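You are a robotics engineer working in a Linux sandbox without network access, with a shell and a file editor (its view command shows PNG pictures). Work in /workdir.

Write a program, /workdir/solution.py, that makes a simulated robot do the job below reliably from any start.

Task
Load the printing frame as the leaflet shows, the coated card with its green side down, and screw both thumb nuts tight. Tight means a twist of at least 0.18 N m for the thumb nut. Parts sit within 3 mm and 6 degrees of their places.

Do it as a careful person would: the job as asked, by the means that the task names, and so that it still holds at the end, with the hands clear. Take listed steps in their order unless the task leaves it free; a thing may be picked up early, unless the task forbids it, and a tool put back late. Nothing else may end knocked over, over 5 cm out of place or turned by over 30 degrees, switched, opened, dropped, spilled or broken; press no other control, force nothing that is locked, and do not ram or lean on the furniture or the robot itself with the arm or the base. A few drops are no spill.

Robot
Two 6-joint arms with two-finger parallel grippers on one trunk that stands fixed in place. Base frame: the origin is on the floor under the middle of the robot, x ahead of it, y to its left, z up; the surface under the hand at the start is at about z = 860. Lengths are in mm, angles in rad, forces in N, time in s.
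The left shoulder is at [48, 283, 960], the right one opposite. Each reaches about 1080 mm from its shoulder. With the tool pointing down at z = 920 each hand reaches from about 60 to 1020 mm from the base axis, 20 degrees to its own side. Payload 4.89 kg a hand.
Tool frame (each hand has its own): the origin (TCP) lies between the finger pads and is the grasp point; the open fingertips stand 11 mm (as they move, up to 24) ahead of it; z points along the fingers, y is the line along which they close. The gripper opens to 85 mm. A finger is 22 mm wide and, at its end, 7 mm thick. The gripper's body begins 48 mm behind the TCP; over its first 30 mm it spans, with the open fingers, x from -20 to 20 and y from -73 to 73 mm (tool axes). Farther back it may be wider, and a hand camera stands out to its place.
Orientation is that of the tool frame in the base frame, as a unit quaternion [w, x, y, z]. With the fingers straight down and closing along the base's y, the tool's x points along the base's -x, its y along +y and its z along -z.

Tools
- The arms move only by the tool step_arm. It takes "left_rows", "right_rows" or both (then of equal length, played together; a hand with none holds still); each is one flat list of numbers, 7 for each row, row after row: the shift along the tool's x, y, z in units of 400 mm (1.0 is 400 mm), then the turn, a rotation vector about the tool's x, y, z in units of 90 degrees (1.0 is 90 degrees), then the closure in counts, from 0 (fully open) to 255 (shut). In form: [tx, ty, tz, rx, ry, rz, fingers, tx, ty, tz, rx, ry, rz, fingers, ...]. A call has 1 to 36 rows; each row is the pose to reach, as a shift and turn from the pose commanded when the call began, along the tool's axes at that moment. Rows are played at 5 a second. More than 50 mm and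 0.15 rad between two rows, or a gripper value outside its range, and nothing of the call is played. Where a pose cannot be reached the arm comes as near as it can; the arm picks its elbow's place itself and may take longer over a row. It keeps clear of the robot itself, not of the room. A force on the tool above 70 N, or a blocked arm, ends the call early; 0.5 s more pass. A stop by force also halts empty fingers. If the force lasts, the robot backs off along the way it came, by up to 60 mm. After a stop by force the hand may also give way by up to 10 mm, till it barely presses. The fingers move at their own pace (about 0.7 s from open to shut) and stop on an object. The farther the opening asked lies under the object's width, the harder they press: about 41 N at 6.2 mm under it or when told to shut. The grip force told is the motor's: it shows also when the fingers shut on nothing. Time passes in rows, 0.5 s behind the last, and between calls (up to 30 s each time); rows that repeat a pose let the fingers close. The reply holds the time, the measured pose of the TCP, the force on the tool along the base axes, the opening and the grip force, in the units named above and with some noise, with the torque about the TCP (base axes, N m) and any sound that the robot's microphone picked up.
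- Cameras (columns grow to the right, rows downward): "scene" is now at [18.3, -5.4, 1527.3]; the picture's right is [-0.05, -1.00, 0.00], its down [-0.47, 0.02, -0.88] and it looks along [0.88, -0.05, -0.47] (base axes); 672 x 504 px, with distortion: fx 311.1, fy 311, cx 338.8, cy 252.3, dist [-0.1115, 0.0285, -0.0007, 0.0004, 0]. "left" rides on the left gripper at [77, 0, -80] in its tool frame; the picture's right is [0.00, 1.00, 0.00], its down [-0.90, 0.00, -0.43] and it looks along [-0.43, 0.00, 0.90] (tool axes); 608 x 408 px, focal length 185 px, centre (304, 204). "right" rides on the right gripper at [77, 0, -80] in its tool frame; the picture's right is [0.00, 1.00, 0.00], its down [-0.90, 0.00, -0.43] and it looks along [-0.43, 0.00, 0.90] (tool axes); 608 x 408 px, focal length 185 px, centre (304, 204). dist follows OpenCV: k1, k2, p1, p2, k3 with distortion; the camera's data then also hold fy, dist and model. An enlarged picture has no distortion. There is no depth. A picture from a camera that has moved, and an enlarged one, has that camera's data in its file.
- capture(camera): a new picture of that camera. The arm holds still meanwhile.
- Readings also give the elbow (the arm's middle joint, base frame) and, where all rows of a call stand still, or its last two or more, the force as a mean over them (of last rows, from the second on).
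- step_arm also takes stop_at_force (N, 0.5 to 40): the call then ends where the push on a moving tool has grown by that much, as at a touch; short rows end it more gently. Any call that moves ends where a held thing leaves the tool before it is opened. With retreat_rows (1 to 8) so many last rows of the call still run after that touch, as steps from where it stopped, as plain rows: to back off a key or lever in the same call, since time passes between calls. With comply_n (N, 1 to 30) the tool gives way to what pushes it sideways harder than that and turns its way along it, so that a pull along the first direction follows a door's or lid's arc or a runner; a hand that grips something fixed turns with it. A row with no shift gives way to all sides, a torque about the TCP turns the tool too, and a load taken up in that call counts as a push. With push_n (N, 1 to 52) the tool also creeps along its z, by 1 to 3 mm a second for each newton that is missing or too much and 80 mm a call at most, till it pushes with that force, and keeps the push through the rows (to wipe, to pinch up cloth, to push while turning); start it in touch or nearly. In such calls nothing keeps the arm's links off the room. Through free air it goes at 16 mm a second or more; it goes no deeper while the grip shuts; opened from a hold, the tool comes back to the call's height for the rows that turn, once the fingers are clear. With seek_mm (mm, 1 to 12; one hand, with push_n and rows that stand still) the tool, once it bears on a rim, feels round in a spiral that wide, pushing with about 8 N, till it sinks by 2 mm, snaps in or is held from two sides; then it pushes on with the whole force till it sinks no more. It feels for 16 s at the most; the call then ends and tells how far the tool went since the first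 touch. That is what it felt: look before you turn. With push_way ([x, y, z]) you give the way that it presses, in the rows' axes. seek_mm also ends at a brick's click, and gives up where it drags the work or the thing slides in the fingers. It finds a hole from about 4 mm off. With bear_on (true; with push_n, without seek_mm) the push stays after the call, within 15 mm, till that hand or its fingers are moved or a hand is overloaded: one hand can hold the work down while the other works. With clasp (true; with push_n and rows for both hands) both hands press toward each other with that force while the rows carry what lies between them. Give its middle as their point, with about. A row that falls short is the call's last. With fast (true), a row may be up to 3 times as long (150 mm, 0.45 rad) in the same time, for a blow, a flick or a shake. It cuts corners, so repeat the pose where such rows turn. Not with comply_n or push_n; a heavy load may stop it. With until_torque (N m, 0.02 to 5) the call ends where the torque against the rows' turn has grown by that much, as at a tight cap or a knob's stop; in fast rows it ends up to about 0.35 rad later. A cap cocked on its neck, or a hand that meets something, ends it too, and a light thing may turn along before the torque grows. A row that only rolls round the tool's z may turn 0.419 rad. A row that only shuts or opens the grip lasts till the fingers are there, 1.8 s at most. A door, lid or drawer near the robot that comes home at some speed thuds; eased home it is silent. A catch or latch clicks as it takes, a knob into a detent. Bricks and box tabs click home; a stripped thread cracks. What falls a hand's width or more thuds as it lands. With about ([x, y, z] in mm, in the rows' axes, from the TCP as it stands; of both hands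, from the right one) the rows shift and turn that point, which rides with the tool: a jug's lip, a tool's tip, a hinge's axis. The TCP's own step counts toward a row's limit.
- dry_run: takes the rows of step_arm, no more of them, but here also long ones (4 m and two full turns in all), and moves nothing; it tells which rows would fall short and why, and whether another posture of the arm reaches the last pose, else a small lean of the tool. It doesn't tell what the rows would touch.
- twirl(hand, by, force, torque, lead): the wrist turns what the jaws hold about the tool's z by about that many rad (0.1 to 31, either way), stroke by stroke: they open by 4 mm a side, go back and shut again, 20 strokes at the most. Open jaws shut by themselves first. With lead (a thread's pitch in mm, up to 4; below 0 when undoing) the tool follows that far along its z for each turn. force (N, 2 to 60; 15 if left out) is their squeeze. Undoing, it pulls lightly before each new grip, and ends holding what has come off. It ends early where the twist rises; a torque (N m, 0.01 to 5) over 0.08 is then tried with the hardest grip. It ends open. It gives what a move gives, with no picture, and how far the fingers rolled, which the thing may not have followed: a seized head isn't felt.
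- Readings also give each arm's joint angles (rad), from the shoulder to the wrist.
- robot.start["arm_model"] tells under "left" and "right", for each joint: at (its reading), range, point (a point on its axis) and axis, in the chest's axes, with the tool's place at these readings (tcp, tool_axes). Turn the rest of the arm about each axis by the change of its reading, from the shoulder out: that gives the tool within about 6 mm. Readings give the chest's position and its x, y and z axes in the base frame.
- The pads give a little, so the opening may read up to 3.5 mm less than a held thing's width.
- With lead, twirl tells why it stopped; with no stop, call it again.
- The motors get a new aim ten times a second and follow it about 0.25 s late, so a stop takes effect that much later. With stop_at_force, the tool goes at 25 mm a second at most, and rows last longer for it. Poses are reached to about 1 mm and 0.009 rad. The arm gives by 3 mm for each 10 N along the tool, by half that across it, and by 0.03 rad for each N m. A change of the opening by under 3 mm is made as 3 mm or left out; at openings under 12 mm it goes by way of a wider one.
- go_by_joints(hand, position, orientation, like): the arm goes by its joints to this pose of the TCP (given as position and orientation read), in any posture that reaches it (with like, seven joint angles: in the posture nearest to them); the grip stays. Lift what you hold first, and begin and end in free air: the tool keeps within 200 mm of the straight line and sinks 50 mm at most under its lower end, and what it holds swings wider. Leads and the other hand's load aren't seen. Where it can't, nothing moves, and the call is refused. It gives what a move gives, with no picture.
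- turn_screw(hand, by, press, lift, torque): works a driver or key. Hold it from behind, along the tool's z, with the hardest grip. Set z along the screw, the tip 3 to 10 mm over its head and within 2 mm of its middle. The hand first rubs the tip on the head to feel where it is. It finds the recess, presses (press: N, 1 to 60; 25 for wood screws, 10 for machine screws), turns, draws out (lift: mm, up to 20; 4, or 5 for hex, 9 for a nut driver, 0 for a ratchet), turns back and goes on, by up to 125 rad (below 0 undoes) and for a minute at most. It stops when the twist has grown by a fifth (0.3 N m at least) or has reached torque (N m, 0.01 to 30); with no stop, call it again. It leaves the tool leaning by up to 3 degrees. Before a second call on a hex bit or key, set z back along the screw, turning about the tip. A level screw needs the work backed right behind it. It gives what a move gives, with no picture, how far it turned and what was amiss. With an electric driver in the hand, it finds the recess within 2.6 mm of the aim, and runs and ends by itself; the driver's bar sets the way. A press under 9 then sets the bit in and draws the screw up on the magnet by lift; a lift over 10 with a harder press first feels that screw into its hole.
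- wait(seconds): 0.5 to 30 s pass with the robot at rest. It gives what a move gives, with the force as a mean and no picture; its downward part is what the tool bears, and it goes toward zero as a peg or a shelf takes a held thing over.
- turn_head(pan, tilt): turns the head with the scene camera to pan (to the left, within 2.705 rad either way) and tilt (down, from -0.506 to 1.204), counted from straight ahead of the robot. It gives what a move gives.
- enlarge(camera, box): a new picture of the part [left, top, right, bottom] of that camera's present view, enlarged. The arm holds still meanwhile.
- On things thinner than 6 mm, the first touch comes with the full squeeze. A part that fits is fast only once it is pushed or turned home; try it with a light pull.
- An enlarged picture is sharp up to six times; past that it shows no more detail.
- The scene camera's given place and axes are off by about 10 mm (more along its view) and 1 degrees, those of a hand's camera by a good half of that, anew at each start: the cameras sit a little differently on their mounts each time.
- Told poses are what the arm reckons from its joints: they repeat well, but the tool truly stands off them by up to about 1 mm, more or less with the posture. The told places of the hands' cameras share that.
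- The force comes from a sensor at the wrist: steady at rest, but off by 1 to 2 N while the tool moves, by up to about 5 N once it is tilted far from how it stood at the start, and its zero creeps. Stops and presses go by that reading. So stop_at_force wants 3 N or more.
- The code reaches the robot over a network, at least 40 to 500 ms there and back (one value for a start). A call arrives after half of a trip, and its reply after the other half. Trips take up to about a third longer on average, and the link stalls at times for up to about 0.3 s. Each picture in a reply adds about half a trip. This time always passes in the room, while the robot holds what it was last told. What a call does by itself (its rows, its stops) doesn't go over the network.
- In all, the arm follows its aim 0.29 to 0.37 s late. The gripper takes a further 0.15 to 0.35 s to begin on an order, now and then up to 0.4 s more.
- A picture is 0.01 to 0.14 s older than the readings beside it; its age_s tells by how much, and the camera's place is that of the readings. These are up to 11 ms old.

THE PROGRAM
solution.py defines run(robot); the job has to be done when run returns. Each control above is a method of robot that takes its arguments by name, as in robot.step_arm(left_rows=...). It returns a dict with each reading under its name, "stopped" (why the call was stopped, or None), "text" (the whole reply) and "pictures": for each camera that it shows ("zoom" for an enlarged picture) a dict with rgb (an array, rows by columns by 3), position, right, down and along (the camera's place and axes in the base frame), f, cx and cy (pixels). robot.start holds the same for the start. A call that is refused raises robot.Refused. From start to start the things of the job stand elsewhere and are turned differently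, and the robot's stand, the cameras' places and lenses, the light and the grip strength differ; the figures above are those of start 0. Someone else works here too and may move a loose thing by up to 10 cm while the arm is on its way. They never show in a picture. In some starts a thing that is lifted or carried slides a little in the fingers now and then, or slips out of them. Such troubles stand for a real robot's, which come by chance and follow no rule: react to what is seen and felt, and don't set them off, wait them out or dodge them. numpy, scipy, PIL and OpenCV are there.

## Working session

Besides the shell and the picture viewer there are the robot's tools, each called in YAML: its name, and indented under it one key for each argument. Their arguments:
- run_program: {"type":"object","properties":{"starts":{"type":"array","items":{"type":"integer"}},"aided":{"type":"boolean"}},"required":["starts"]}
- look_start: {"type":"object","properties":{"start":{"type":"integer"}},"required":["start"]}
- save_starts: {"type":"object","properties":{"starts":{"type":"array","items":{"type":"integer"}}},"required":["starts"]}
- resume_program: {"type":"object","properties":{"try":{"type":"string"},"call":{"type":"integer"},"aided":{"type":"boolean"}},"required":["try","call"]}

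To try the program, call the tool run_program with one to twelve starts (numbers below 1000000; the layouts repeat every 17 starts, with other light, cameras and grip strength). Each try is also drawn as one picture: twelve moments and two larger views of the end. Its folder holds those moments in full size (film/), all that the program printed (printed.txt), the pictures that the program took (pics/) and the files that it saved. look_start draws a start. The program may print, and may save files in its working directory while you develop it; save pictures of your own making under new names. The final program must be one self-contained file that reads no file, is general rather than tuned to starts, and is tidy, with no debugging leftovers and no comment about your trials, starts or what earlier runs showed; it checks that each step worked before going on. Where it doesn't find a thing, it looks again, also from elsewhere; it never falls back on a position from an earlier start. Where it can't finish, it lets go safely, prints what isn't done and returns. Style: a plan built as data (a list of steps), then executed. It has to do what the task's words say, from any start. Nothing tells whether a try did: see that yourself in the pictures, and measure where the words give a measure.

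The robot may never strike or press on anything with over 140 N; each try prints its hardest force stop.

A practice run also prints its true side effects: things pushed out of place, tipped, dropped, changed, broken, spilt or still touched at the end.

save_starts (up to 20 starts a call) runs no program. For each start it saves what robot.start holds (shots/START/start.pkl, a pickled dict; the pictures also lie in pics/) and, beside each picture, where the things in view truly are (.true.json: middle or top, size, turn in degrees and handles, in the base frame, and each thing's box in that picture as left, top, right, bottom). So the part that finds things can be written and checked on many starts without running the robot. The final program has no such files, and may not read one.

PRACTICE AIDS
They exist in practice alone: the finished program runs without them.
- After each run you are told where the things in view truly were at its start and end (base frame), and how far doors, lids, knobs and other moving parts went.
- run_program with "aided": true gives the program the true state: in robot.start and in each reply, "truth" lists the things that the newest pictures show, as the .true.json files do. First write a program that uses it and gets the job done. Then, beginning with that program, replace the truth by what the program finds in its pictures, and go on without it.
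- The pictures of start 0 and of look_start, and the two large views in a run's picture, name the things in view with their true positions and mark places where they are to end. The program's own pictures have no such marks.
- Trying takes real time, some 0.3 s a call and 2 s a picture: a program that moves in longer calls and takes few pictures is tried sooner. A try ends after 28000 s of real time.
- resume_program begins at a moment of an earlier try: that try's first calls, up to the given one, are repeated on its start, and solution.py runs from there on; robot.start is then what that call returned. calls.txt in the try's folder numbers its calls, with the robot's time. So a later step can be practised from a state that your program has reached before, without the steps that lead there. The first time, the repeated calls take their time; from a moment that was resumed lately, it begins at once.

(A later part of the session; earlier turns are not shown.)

View /workdir/start0/pics/000_scene.png

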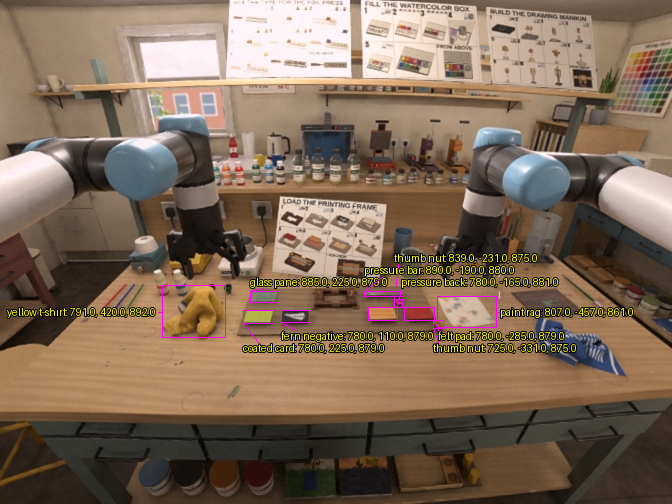

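```bash
cd /workdir; cat dev/lib0.py | head -120; for f in t4 t5 t6 t7; do echo "=== $f"; cat dev/$f.py; done; cat dev/v2.py | head -60
```

```text
import numpy as np, pickle, time
from scipy.spatial.transform import Rotation as Rot
def rot(v): return Rot.from_rotvec(np.asarray(v,float)).as_matrix()
DOWN=np.array([[-1.,0,0],[0,1,0],[0,0,-1]])
def down(yaw=0,lean=0):
    return rot([0,0,np.radians(yaw)])@DOWN@rot([0,np.radians(lean),0])
class Bot:
    def __init__(s,robot):
        s.r=robot; s.last=robot.start; s.grip={'left':0,'right':0}; s.log=[]
        for h in s.grip:
            if s.last[h+'_width']<84: s.grip[h]=int(round((85.3-s.last[h+'_width'])/85.3*255))
            if s.last[h+'_grasp_force']>3: s.grip[h]=min(255,s.grip[h]+12)
    def call(s,name,**k):
        r=getattr(s.r,name)(**k)
        if 'left_position' in r: s.last=r
        return r
    def pose(s,h):
        q=s.last[h+'_orientation']
        return np.array(s.last[h+'_position'],float),Rot.from_quat([q[1],q[2],q[3],q[0]]).as_matrix()
    def rows(s,h,p,R,grip=None,step=45,turn=0.14,hold=0):
        p0,R0=s.pose(h)
        if R is None: R=R0
        if p is None: p=p0
        if grip is not None: s.grip[h]=grip
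        d=R0.T@(np.asarray(p,float)-p0); w=Rot.from_matrix(R0.T@R).as_rotvec()
        n=max(1,int(np.ceil(max(np.linalg.norm(d)/step,np.linalg.norm(w)/turn))))
        out=[]
        for i in list(range(1,n+1))+[n]*hold:
            out+=list(d*i/n/400)+list(w*i/n/(np.pi/2))+[s.grip[h]]
        return [float(x) for x in out]
    def move(s,h,p=None,R=None,grip=None,step=45,turn=0.14,hold=0,**k):
        return s.call('step_arm',**{h+'_rows':s.rows(h,p,R,grip,step,turn,hold)},**k)
    def dry(s,h,p,R):
        return s.r.dry_run(**{h+'_rows':s.rows(h,p,R)})['text']
    def show(s,h,tag=''):
        l=s.last
        print(tag,'t',l['time'],l[h+'_position'],l[h+'_orientation'],'F',l[h+'_wrist_force'],'M',l[h+'_moment'],'w',l[h+'_width'],'g',l[h+'_grasp_force'],'q',l[h+'_joint angles'],l['stopped'])
    def zoom(s,cam,pt,half,pic=None):
        pic=pic or s.r.capture(camera=cam)['pictures'][cam]
        d=np.asarray(pt,float)-pic['position']; z=d@pic['along']
        u=pic['cx']+pic['f']*(d@pic['right'])/z; v=pic['cy']+pic['f']*(d@pic['down'])/z
        hw=max(half*pic['f']/z,10); H,W=pic['rgb'].shape[:2]; hh=hw*H/W
        box=[max(0,u-hw),max(0,v-hh),min(W,u+hw),min(H,v+hh)]
        return s.r.enlarge(camera=cam,box=[int(round(b)) for b in box])
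def truth(r,name):
    return [t for t in r['truth'] if t['name']==name]
def tip(w): return 11+np.sqrt(57.5**2-(w/2-5.5)**2)-44
def cnt(w): return float(np.clip((85.3-w)/85.3*255,0,255))
def brief(r,names=None):
    for t in r['truth']:
        if names is None or t['name'] in names: print('   T',t['name'],t['centre'],t.get('yaw'),t.get('tilt'),t.get('foot_top_z'))
=== t4
def snd(r): print('   ',[l for l in r['text'].split('\n') if 'sound' in l or 'hear' in l])
def run(robot):
    b=Bot(robot); h='left'
    F=np.array([825,30.5,885.2])
    P=np.array([730,275,879.3])
    R=down(-90,25)
    t=P+[0,-28,-3.0]; p=t-tip(56)*R[:,2]
    b.move(h,[780,150,990],down(0,10))
    b.move(h,p+[0,0,50],R,grip=cnt(68),hold=1)
    b.move(h,p,R,step=15,hold=1)
    b.move(h,grip=cnt(53)); b.show(h,'closed')
    p,R=b.pose(h); cl=R.T@(P-p)
    b.move(h,p+[0,0,60],R,step=20)
    H=np.array([560,0,1000.]); R2=down(-90,-65)
    b.move(h,H-R2@cl,R2,hold=1); b.show(h,'ho')
    h='right'; R=down(90,-65)
    t=H+[0,3,0]; p=t-tip(56)*R[:,2]
    b.move(h,p-[0,60,0],R,grip=cnt(68),hold=1); b.show(h,'pre')
    brief(b.zoom(h,H,70),['coated card'])
    b.zoom('scene',H,200)
    b.move(h,p,R,step=15,hold=1)
    b.move(h,grip=cnt(53)); b.show(h,'closed'); b.show('left')
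    brief(b.zoom(h,H,70),['coated card'])
    b.zoom('scene',H,100)
    b.move('left',grip=cnt(68))
    b.move('left',b.pose('left')[0]+[0,50,20])
    b.move('left',[550,300,1100],down(0))
    brief(b.zoom(h,H,70),['coated card'])
    p,R=b.pose(h); cl=R.T@(H-p)
    b.move(h,[650,-100,1000],down(0,25))
    R=down(-90,25)
    b.move(h,F+[0,0,45]-R@cl,R)
    b.move(h,F+[0,0,6]-R@cl,R,step=15,hold=1)
    brief(b.zoom(h,F,70),['coated card'])
    b.move(h,F+[0,0,-10]-R@cl,R,step=2,stop_at_force=4); b.show(h,'down')
    brief(b.zoom(h,F,70),['coated card'])
    b.move(h,b.pose(h)[0]+[0,0,1],R)
    snd(b.move(h,grip=cnt(64)))
    b.move(h,F+[0,0,45]-R@cl,R,step=20)
    brief(b.zoom(h,F,70),['coated card'])
    for name,P,w in (('felt pad',[730,-235,878],56),('pressure back',[730,-115,878],56),('pressure bar',[840,-140,878],20)):
        R=down(-90,0); z=R[:,2]
        t=np.array(P)+[0,0,-1.0]
        p=t-tip(w)*z
        b.move(h,p+[0,0,50],R,grip=cnt(w+12),hold=1)
        b.move(h,p,R,step=15,hold=1)
        b.move(h,grip=cnt(w-3)); b.show(h,'closed')
        b.move(h,p+[0,0,50],R,step=20)
        d=np.array([F[0]-P[0],F[1]-P[1],0.])
        b.move(h,p+d+[0,0,50],R)
        b.move(h,p+d+[0,0,12 if w>30 else 33],R,step=15,hold=1)
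        brief(b.zoom(h,F,95),[name])
        r=b.move(h,p+d+[0,0,-6],R,step=2,stop_at_force=4); b.show(h,'down')
        brief(b.zoom(h,F,95),[name])
        b.move(h,b.pose(h)[0]+[0,0,1],R)
        snd(b.move(h,grip=cnt(w+8)))
        b.move(h,p+d+[0,0,50],R,step=20)
        brief(b.zoom(h,F,95),[name])
=== t5
def say(r):
    print('  stopped:',r['stopped'],'|',[l for l in r['text'].split('\n') if not l.startswith(('left','right','chest','head','time'))])
def run(robot):
    b=Bot(robot); h='right'
    S=np.array([825,-26,907.])
    P=np.array([695,-30,868.])
    R=down(0,0)
    b.move(h,[750,-30,980],R,grip=cnt(42))
    brief(b.zoom(h,P,40),['thumb nut'])
    p=P+[0,0,5+24]
    b.move(h,p+[0,0,40],R,hold=1)
    b.move(h,p,R,step=15,hold=1)
    b.move(h,grip=cnt(22)); b.show(h,'closed')
    b.move(h,p+[0,0,60],R,step=20)
    b.move(h,S+[0,0,29+20],R)
    b.move(h,S+[0,0,29+3],R,step=10,hold=1); b.show(h,'above')
    brief(b.zoom(h,S,30),['thumb nut'])
    r=b.move(h,S+[0,0,29-12],R,step=1.5,stop_at_force=5); b.show(h,'down'); say(r)
    brief(b.zoom(h,S,30),['thumb nut'])
    for i in range(3):
        r=b.call('twirl',hand=h,by=6.3,lead=1.0); b.show(h,'tw'); say(r)
        brief(b.zoom(h,S,30),['thumb nut'])
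=== t6
def say(r):
    print('  |',[l for l in r['text'].split('\n') if not l.startswith(('left','right','chest','head','time'))])
def run(robot):
    b=Bot(robot); h='right'
    S=np.array([825,-26,907.])
    b.move(h,[824.6,-26,925],down(0))
    r=b.call('twirl',hand=h,by=31,lead=1.0,torque=0.25); b.show(h,'tw'); say(r)
    print(robot.capture(camera=h)['truth'][7])
    # probe
    b.move(h,[824.6,-26,922],down(20))
    b.move(h,grip=255); b.show(h,'shut')
    for i in range(3):
        r=b.move(h,None,b.pose(h)[1]@rot([0,0,0.1]),turn=0.03,until_torque=0.2,hold=2); b.show(h,'probe'); say(r)
        if r['stopped']: break
    r=b.call('wait',seconds=1); b.show(h,'wait')
    b.move(h,grip=cnt(40))
    b.move(h,[800,-60,980],down(0))
    P=np.array([898,-193,868.]); R=down(15,10)
    p=P+[0,0,7]-24*R[:,2]
    b.move(h,p+[0,0,40],R,hold=1)
    b.move(h,p,R,step=15,hold=1)
    b.move(h,grip=cnt(22)); b.show(h,'closed')
    b.move(h,p+[0,0,60],R,step=20)
    S=np.array([824.4,86,907.]); R=down(33,10); p=S+[0,0,7]-24*R[:,2]
    b.move(h,p+[0,0,20],R)
    b.move(h,p+[0,0,3],R,step=10,hold=1); b.show(h,'above')
    brief(b.zoom(h,S,30),['thumb nut'])
    r=b.move(h,p+[0,0,-12],R,step=1.5,stop_at_force=5); b.show(h,'down')
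    brief(b.zoom(h,S,30),['thumb nut'])
=== t7
def rep(b,tag):
    l=b.last; print(tag,l['right_joint angles'][6],l['right_moment'][2],l['right_width'],l['right_grasp_force'],bool(l['stopped']),[ (t['yaw'],t['foot_top_z'][0]) for t in truth(l,'thumb nut') if t['centre'][2]>890])
def run(robot):
    b=Bot(robot); h='right'
    for T in (.05,.08,.11,.14,.17,.2,.23,.26,.29,.32,.35,.4,.45,.5):
      b.move(h,grip=cnt(38))
      b.move(h,[824.6,-26,921.5],down(45))
      b.move(h,grip=255)
      r=b.move(h,None,b.pose(h)[1]@rot([0,0,1.8]),turn=.051,until_torque=T); rep(b,f'T={T}')
    print(r['text'].split('\n')[0])
    b.move(h,grip=cnt(38))
exec(open('v0.py').read())
import time,sys
D=logs(); ims=[]; lb=[]; CAL=pickle.load(open('cal.pkl','rb'))
def six(a): return np.r_[a[:3,3],np.degrees(rotation_vector(a))]
for s in map(int,sys.argv[1:]):
    L=D[s]
    for l in L:
        k,_,n=l['tag'].partition(' ')
        if k not in('look','grip','lift','over','near','placed'): continue
        corr,tn=CAL[s,l['cam']]; v=mkview(l,tn,corr); p=P[n]; t=truth(l,n)
        if t is None: print('notruth',l['tag']); continue
        T=tpose(t); out=f"{s} {l['tag'][:18]:18s}"
        ft=truth(l,'printing frame'); items=[]
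        if ft: F=pose([*ft['centre'][:2],886])
        others=carried(F,FR.body) if ft else []
        c=spot(v,p,p.colours,T,(8,8),10)
        if c:
            at,sup=fit_edges([v],p,c[0][1],np.array([3,3,3,.05,.05,.05]),others); items.append((p,at))
            out+=f" sc {c[0][0]:.2f} sup {sup:.2f} e {six(inverse(T)@at).round(1)}"
            if k in('grip','lift','over','near'): out+=f" h {(inverse(l['tool'])@at)[:3,3].round(1)}"
        else: out+=' nospot'; at=T
        if ft and k in('over','near','placed'):
            fa,fs=fit_edges([v],FR,F,np.array([3,3,3,.004,.004,.02]),carried(at,p.body)); items.append((FR,fa))
            out+=f" F {fs:.2f} {six(inverse(F)@fa)[[0,1,2,5]].round(1)}"
        print(out)
        if k in('near','placed'): ims.append(draw(v,items)); lb.append(l['tag'])
sheet(ims[:12],3,labels=lb)
```

```bash
cd /workdir; for r in 010 011 012 013; do echo "== $r"; cut -c1-200 runs/${r}_start4/printed.txt | tail -45; done; ls runs/015_start105 runs/015_start105/film | head -40
```

```text
== 010
shut t 345.9 [824.7, -26.2, 922.1] [0.002, -0.501, 0.866, -0.001] F [1.2, -0.6, 0.3] M [0.02, 0.08, -0.01] w 25.5 g 25.5 q [0.319, 0.998, 0.0, 0.639, 1.642, 1.571, -0.73] None
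0 -0.606 [0.04, 0.04, 0.0] [0.1, -3.1, 0.1] 25.6 [] [(45.0, [893.0, 908.0])]
1 -0.49 [0.09, 0.03, 0.0] [0.3, -0.7, -0.1] 25.4 [] [(39.0, [893.0, 908.0])]
2 -0.367 [-0.01, 0.1, 0.01] [0.6, 0.2, 0.5] 25.9 [] [(32.0, [893.0, 908.0])]
3 -0.248 [0.02, 0.06, 0.0] [0.4, -0.2, 0.1] 25.9 [] [(25.0, [893.0, 908.0])]
4 -0.131 [0.07, 0.03, 0.0] [0.3, -0.5, 0.3] 25.9 [] [(18.0, [893.0, 908.0])]
5 -0.005 [0.06, -0.02, 0.01] [-0.1, -0.3, 0.4] 25.7 [] [(11.0, [893.0, 908.0])]
6 0.117 [-0.01, 0.11, 0.01] [0.7, 0.2, 0.5] 25.4 [] [(4.0, [893.0, 908.0])]
7 0.232 [-0.01, 0.08, 0.0] [0.5, -0.1, -0.1] 25.7 [] [(-3.0, [893.0, 908.0])]
8 0.354 [-0.05, 0.08, -0.01] [0.5, 0.3, 0.4] 25.9 [] [(-10.0, [893.0, 908.0])]
9 0.473 [0.04, 0.06, 0.0] [0.4, -0.2, 0.1] 26.0 [] [(-16.0, [893.0, 908.0])]
10 0.592 [0.05, 0.03, 0.02] [0.2, -0.4, 0.1] 25.9 [] [(-23.0, [893.0, 908.0])]
11 0.712 [0.0, 0.06, 0.01] [0.5, 0.1, 0.2] 26.1 [] [(-30.0, [893.0, 908.0])]
12 0.833 [0.05, 0.09, 0.01] [0.7, -0.4, 0.2] 25.4 [] [(-37.0, [893.0, 908.0])]
13 0.953 [-0.1, -0.02, 0.0] [2.9, 0.6, -0.2] 26.0 [] [(-44.0, [893.0, 908.0])]
14 1.075 [-0.08, 0.08, 0.01] [0.7, 0.6, 0.2] 26.3 [] [(-51.0, [893.0, 908.0])]
15 1.192 [-0.05, 0.03, 0.0] [0.4, 0.4, -0.2] 25.7 [] [(-58.0, [893.0, 908.0])]
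16 1.314 [-0.05, 0.1, 0.0] [0.9, 0.4, -0.3] 25.5 [] [(-65.0, [893.0, 909.0])]
17 1.433 [-0.08, 0.01, 0.02] [3.5, 0.8, -0.3] 25.8 [] [(-71.0, [893.0, 908.0])]
18 1.557 [-0.05, 0.12, 0.0] [1.0, 0.4, -0.1] 25.6 [] [(-79.0, [893.0, 908.0])]
19 1.676 [0.04, 0.11, -0.03] [1.1, -0.2, 0.1] 25.7 [] [(-85.0, [893.0, 908.0])]
20 1.794 [0.01, 0.04, -0.01] [0.6, 0.1, -0.1] 25.8 [] [(-92.0, [893.0, 908.0])]
21 1.911 [-0.05, 0.1, 0.01] [1.0, 0.4, 0.1] 25.8 [] [(-99.0, [893.0, 909.0])]
22 2.037 [-0.01, 0.08, -0.01] [0.7, 0.2, 0.3] 25.7 [] [(-106.0, [893.0, 908.0])]
23 2.155 [-0.07, -0.03, 0.01] [1.0, 0.1, 0.0] 25.6 [] [(-113.0, [893.0, 909.0])]
== 011
16 0.262 [0.03, 0.0, 0.03] [3.3, -2.1, 0.1] 26.0 [] [(-111.0, [891.0, 906.0])]
24 1.222 [0.01, 0.08, 0.03] [0.4, 0.0, 0.1] 25.6 [] [(-158.0, [892.0, 907.0])]
26 1.463 [0.0, 0.05, 0.05] [0.1, -0.3, 0.1] 25.8 [] [(-170.0, [892.0, 907.0])]
27 1.585 [0.04, 0.04, 0.06] [0.0, 0.0, 0.2] 26.0 [] [(-176.0, [892.0, 907.0])]
29 1.82 [0.0, -0.03, 0.07] [-0.3, 0.1, 0.1] 26.4 [] [(172.0, [892.0, 907.0])]
30 1.941 [-0.02, 0.04, 0.07] [0.0, 0.1, 0.5] 25.8 [] [(165.0, [892.0, 907.0])]
31 2.061 [0.03, 0.02, 0.08] [0.0, 0.1, 0.2] 25.4 [] [(159.0, [892.0, 907.0])]
32 2.18 [0.06, 0.06, 0.09] [0.5, -0.1, 0.1] 26.2 [] [(155.0, [892.0, 907.0])]
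33 2.3 [0.04, 0.06, 0.09] [0.4, -0.1, 0.1] 25.7 [] [(151.0, [892.0, 907.0])]
34 2.419 [0.08, 0.0, 0.09] [0.4, -0.6, 0.4] 25.8 [] [(149.0, [891.0, 906.0])]
35 2.536 [-0.02, 0.02, 0.09] [0.4, 0.0, 0.3] 25.7 [] [(147.0, [891.0, 906.0])]
shut t 563.0 [824.6, -25.7, 921.6] [0.0, 0.866, -0.5, -0.001] F [0.1, -0.2, 0.5] M [0.03, 0.01, -0.01] w 26.0 g 26.1 q [0.319, 1.004, 0.0, 0.63, 1.634, 1.569, -1.775] None
0 -1.662 [-0.03, 0.05, 0.1] [0.4, 0.4, -0.1] 26.4 [] [(146.0, [891.0, 906.0])]
2 -1.421 [0.0, 0.05, 0.11] [0.5, 0.2, 0.2] 25.9 [] [(145.0, [891.0, 906.0])]
3 -1.302 [0.06, 0.05, 0.12] [0.7, -0.2, 0.2] 25.6 [] [(142.0, [891.0, 906.0])]
4 -1.182 [0.08, -0.01, 0.12] [0.4, -0.2, -0.7] 26.3 [] [(139.0, [891.0, 906.0])]
5 -1.063 [-0.01, 0.0, 0.1] [-0.2, 0.4, 0.1] 26.0 [] [(137.0, [891.0, 906.0])]
6 -0.944 [-0.05, 0.11, 0.12] [1.1, 0.5, 0.3] 25.6 [] [(136.0, [891.0, 906.0])]
8 -0.7 [0.03, 0.1, 0.12] [1.0, -0.1, 0.4] 25.6 [] [(135.0, [891.0, 906.0])]
9 -0.579 [0.0, 0.08, 0.14] [1.0, 0.1, 0.4] 26.1 [] [(131.0, [891.0, 906.0])]
10 -0.461 [0.03, 0.08, 0.13] [0.7, -0.2, 0.1] 25.8 [] [(129.0, [891.0, 906.0])]
11 -0.342 [0.0, 0.02, 0.13] [0.3, 0.0, 0.5] 25.9 [] [(128.0, [891.0, 906.0])]
12 -0.218 [-0.02, 0.0, 0.07] [0.0, 0.0, 0.1] 25.3 [] [(128.0, [891.0, 906.0])]
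13 -0.101 [0.04, 0.03, 0.12] [0.5, -0.3, 0.4] 25.8 [] [(128.0, [891.0, 906.0])]
14 0.019 [0.12, -0.03, 0.14] [2.9, -1.5, 0.4] 26.0 [] [(126.0, [891.0, 906.0])]
15 0.14 [-0.01, -0.02, 0.13] [1.4, 0.0, 0.2] 25.8 [] [(124.0, [891.0, 906.0])]
16 0.262 [-0.07, 0.04, 0.13] [0.9, -2.2, 0.5] 25.6 [] [(122.0, [891.0, 906.0])]
17 0.38 [0.04, 0.06, 0.09] [0.3, -0.3, 0.2] 26.4 [] [(122.0, [891.0, 906.0])]
18 0.499 [0.05, 0.06, 0.05] [0.4, -0.2, 0.1] 25.7 [] [(122.0, [891.0, 906.0])]
19 0.618 [0.03, 0.03, 0.14] [0.1, -0.2, 0.1] 26.4 [] [(121.0, [891.0, 906.0])]
20 0.74 [-0.04, -0.02, 0.13] [-0.2, 0.3, -0.1] 25.9 [] [(118.0, [891.0, 906.0])]
21 0.859 [0.05, 0.02, 0.15] [0.1, -0.3, 0.3] 25.7 [] [(117.0, [891.0, 906.0])]
22 0.977 [0.01, 0.06, 0.08] [0.1, 0.1, 0.1] 26.2 [] [(117.0, [891.0, 906.0])]
24 1.22 [0.06, 0.0, 0.14] [-0.3, -0.6, 0.2] 26.2 [] [(116.0, [891.0, 906.0])]
25 1.333 [0.07, -0.04, 0.14] [-0.6, -0.9, 0.2] 25.6 [] [(114.0, [891.0, 906.0])]
26 1.457 [-0.01, 0.06, 0.15] [0.2, 0.0, 0.2] 26.0 [] [(113.0, [891.0, 906.0])]
27 1.581 [0.0, 0.06, 0.05] [0.5, 0.0, 0.2] 26.1 [] [(113.0, [891.0, 906.0])]
28 1.702 [0.07, 0.05, 0.06] [0.2, -0.4, 0.6] 26.2 [] [(113.0, [891.0, 906.0])]
29 1.822 [0.03, 0.0, 0.15] [0.2, 0.0, 0.6] 26.0 [] [(112.0, [891.0, 906.0])]
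30 1.937 [-0.02, 0.09, 0.17] [0.8, 0.3, 0.0] 25.7 [] [(110.0, [891.0, 906.0])]
31 2.058 [0.03, 0.0, 0.15] [0.3, -0.1, 0.3] 25.7 [] [(109.0, [891.0, 906.0])]
32 2.182 [-0.02, -0.02, 0.1] [3.4, 0.3, -0.4] 26.0 [] [(109.0, [891.0, 906.0])]
33 2.3 [0.04, -0.06, 0.07] [2.7, -0.6, 0.0] 25.6 [] [(109.0, [891.0, 906.0])]
34 2.421 [0.05, 0.07, 0.16] [0.7, -0.3, 0.0] 26.2 [] [(108.0, [891.0, 906.0])]
35 2.538 [0.05, 0.03, 0.15] [0.4, -0.4, -0.2] 25.8 [] [(106.0, [891.0, 906.0])]
== 012
twirl 921.3 0.353 [-0.02, 0.05, -0.02] [0.3, 0.2, -0.2] 38.5 0.0 ['fingers rolled: 0.0', 'strokes: 2', 'stopped: the twist at the wrist rose to the torque asked for'] [(106.0, [891.0, 906.0])]
twirl60 921.2 0.398 [-0.02, 0.08, -0.01] [0.6, 0.4, 0.1] 38.7 0.1 ['fingers rolled: 0.0', 'strokes: 2', 'stopped: the twist at the wrist rose to the torque asked for'] [(106.0, [891.0, 906.0])]
shut 921.7 -0.73 [0.03, 0.02, -0.01] [1.3, -0.6, 0.1] 25.2 25.7 [] [(106.0, [891.0, 906.0])]
 0.04 921.6 -0.188 [0.02, 0.08, 0.17] [1.0, -0.5, 0.0] 25.2 25.8 [] [(104.0, [891.0, 906.0])]
 0.04 921.5 0.365 [0.01, 0.05, 0.17] [0.6, -3.2, 0.0] 25.2 26.2 [] [(103.0, [891.0, 906.0])]
shut 921.8 -0.731 [-0.01, -0.02, -0.01] [2.2, -1.2, 1.0] 25.2 25.6 [] [(103.0, [891.0, 906.0])]
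 0.14 921.8 -0.185 [0.02, 0.0, 0.06] [3.4, -0.1, 0.1] 25.2 25.2 [] [(102.0, [891.0, 906.0])]
 0.14 921.7 0.368 [-0.04, 0.05, 0.13] [1.2, -2.9, 0.1] 25.2 25.2 [] [(101.0, [891.0, 906.0])]
shut 918.3 -0.733 [-0.03, 0.08, 0.01] [2.2, -0.8, 0.3] 25.5 25.9 [] [(102.0, [891.0, 906.0])]
 0.04 917.5 -0.183 [-0.03, -0.02, 0.04] [2.9, -0.9, 0.5] 25.2 26.0 [] [(100.0, [891.0, 906.0])]
 0.04 917.6 0.367 [-0.02, 0.07, 0.06] [0.4, 0.0, 0.3] 25.2 25.8 [] [(99.0, [891.0, 906.0])]
shut 919.0 -0.728 [-0.03, -0.02, -0.01] [1.2, 0.4, -0.2] 25.5 25.6 [] [(99.0, [891.0, 906.0])]
 0.14 919.1 -0.18 [-0.09, -0.03, -0.07] [0.3, 0.1, 0.0] 25.5 25.4 [] [(98.0, [892.0, 908.0])]
 0.14 919.4 0.368 [-0.01, -0.02, 0.03] [-0.3, -0.3, 0.4] 25.5 26.1 [] [(98.0, [893.0, 908.0])]
shut 924.3 -0.73 [0.02, 0.01, -0.02] [0.2, -0.8, 0.0] 25.5 25.3 [] [(98.0, [891.0, 906.0])]
 0.14 924.3 -0.178 [-0.01, -0.02, 0.06] [0.2, -0.6, 0.3] 25.5 25.8 [] [(97.0, [891.0, 906.0])]
 0.14 924.3 0.368 [0.06, 0.01, 0.06] [-0.1, -1.0, 0.9] 25.5 26.0 [] [(97.0, [891.0, 906.0])]
== 013
T=0.05 -0.447 -0.05 26.0 25.6 True [(-112.0, 891.0)]
T=0.08 -0.12 -0.06 25.5 25.5 True [(-131.0, 891.0)]
T=0.11 -0.344 -0.04 26.0 25.4 True [(-138.0, 891.0)]
T=0.14 -0.059 -0.11 26.0 25.3 True [(-161.0, 891.0)]
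T=0.17 -0.187 -0.12 25.2 25.0 True [(-166.0, 891.0)]
T=0.2 0.058 -0.1 25.2 26.0 True [(-179.0, 891.0)]
T=0.23 0.161 -0.06 25.2 25.6 True [(176.0, 891.0)]
T=0.26 -0.206 -0.09 25.2 26.0 True [(167.0, 891.0)]
T=0.29 -0.01 -0.07 25.2 26.1 True [(156.0, 891.0)]
T=0.32 0.3 -0.04 25.5 25.7 True [(141.0, 891.0)]
T=0.35 1.325 0.19 25.5 26.0 False [(116.0, 891.0)]
T=0.4 1.325 0.12 25.2 25.8 False [(106.0, 891.0)]
T=0.45 1.328 0.1 25.5 25.4 False [(99.0, 891.0)]
T=0.5 1.323 0.15 26.0 26.1 False [(94.0, 891.0)]
time: 660.3
runs/015_start105:
calls.txt
film
film.png
log.pkl
pics
printed.txt
solution.py

runs/015_start105/film:
00_0s.png
01_7s.png
02_15s.png
03_38s.png
04_60s.png
05_79s.png
06_93s.png
07_111s.png
08_133s.png
09_159s.png
10_178s.png
11_212s.png
```

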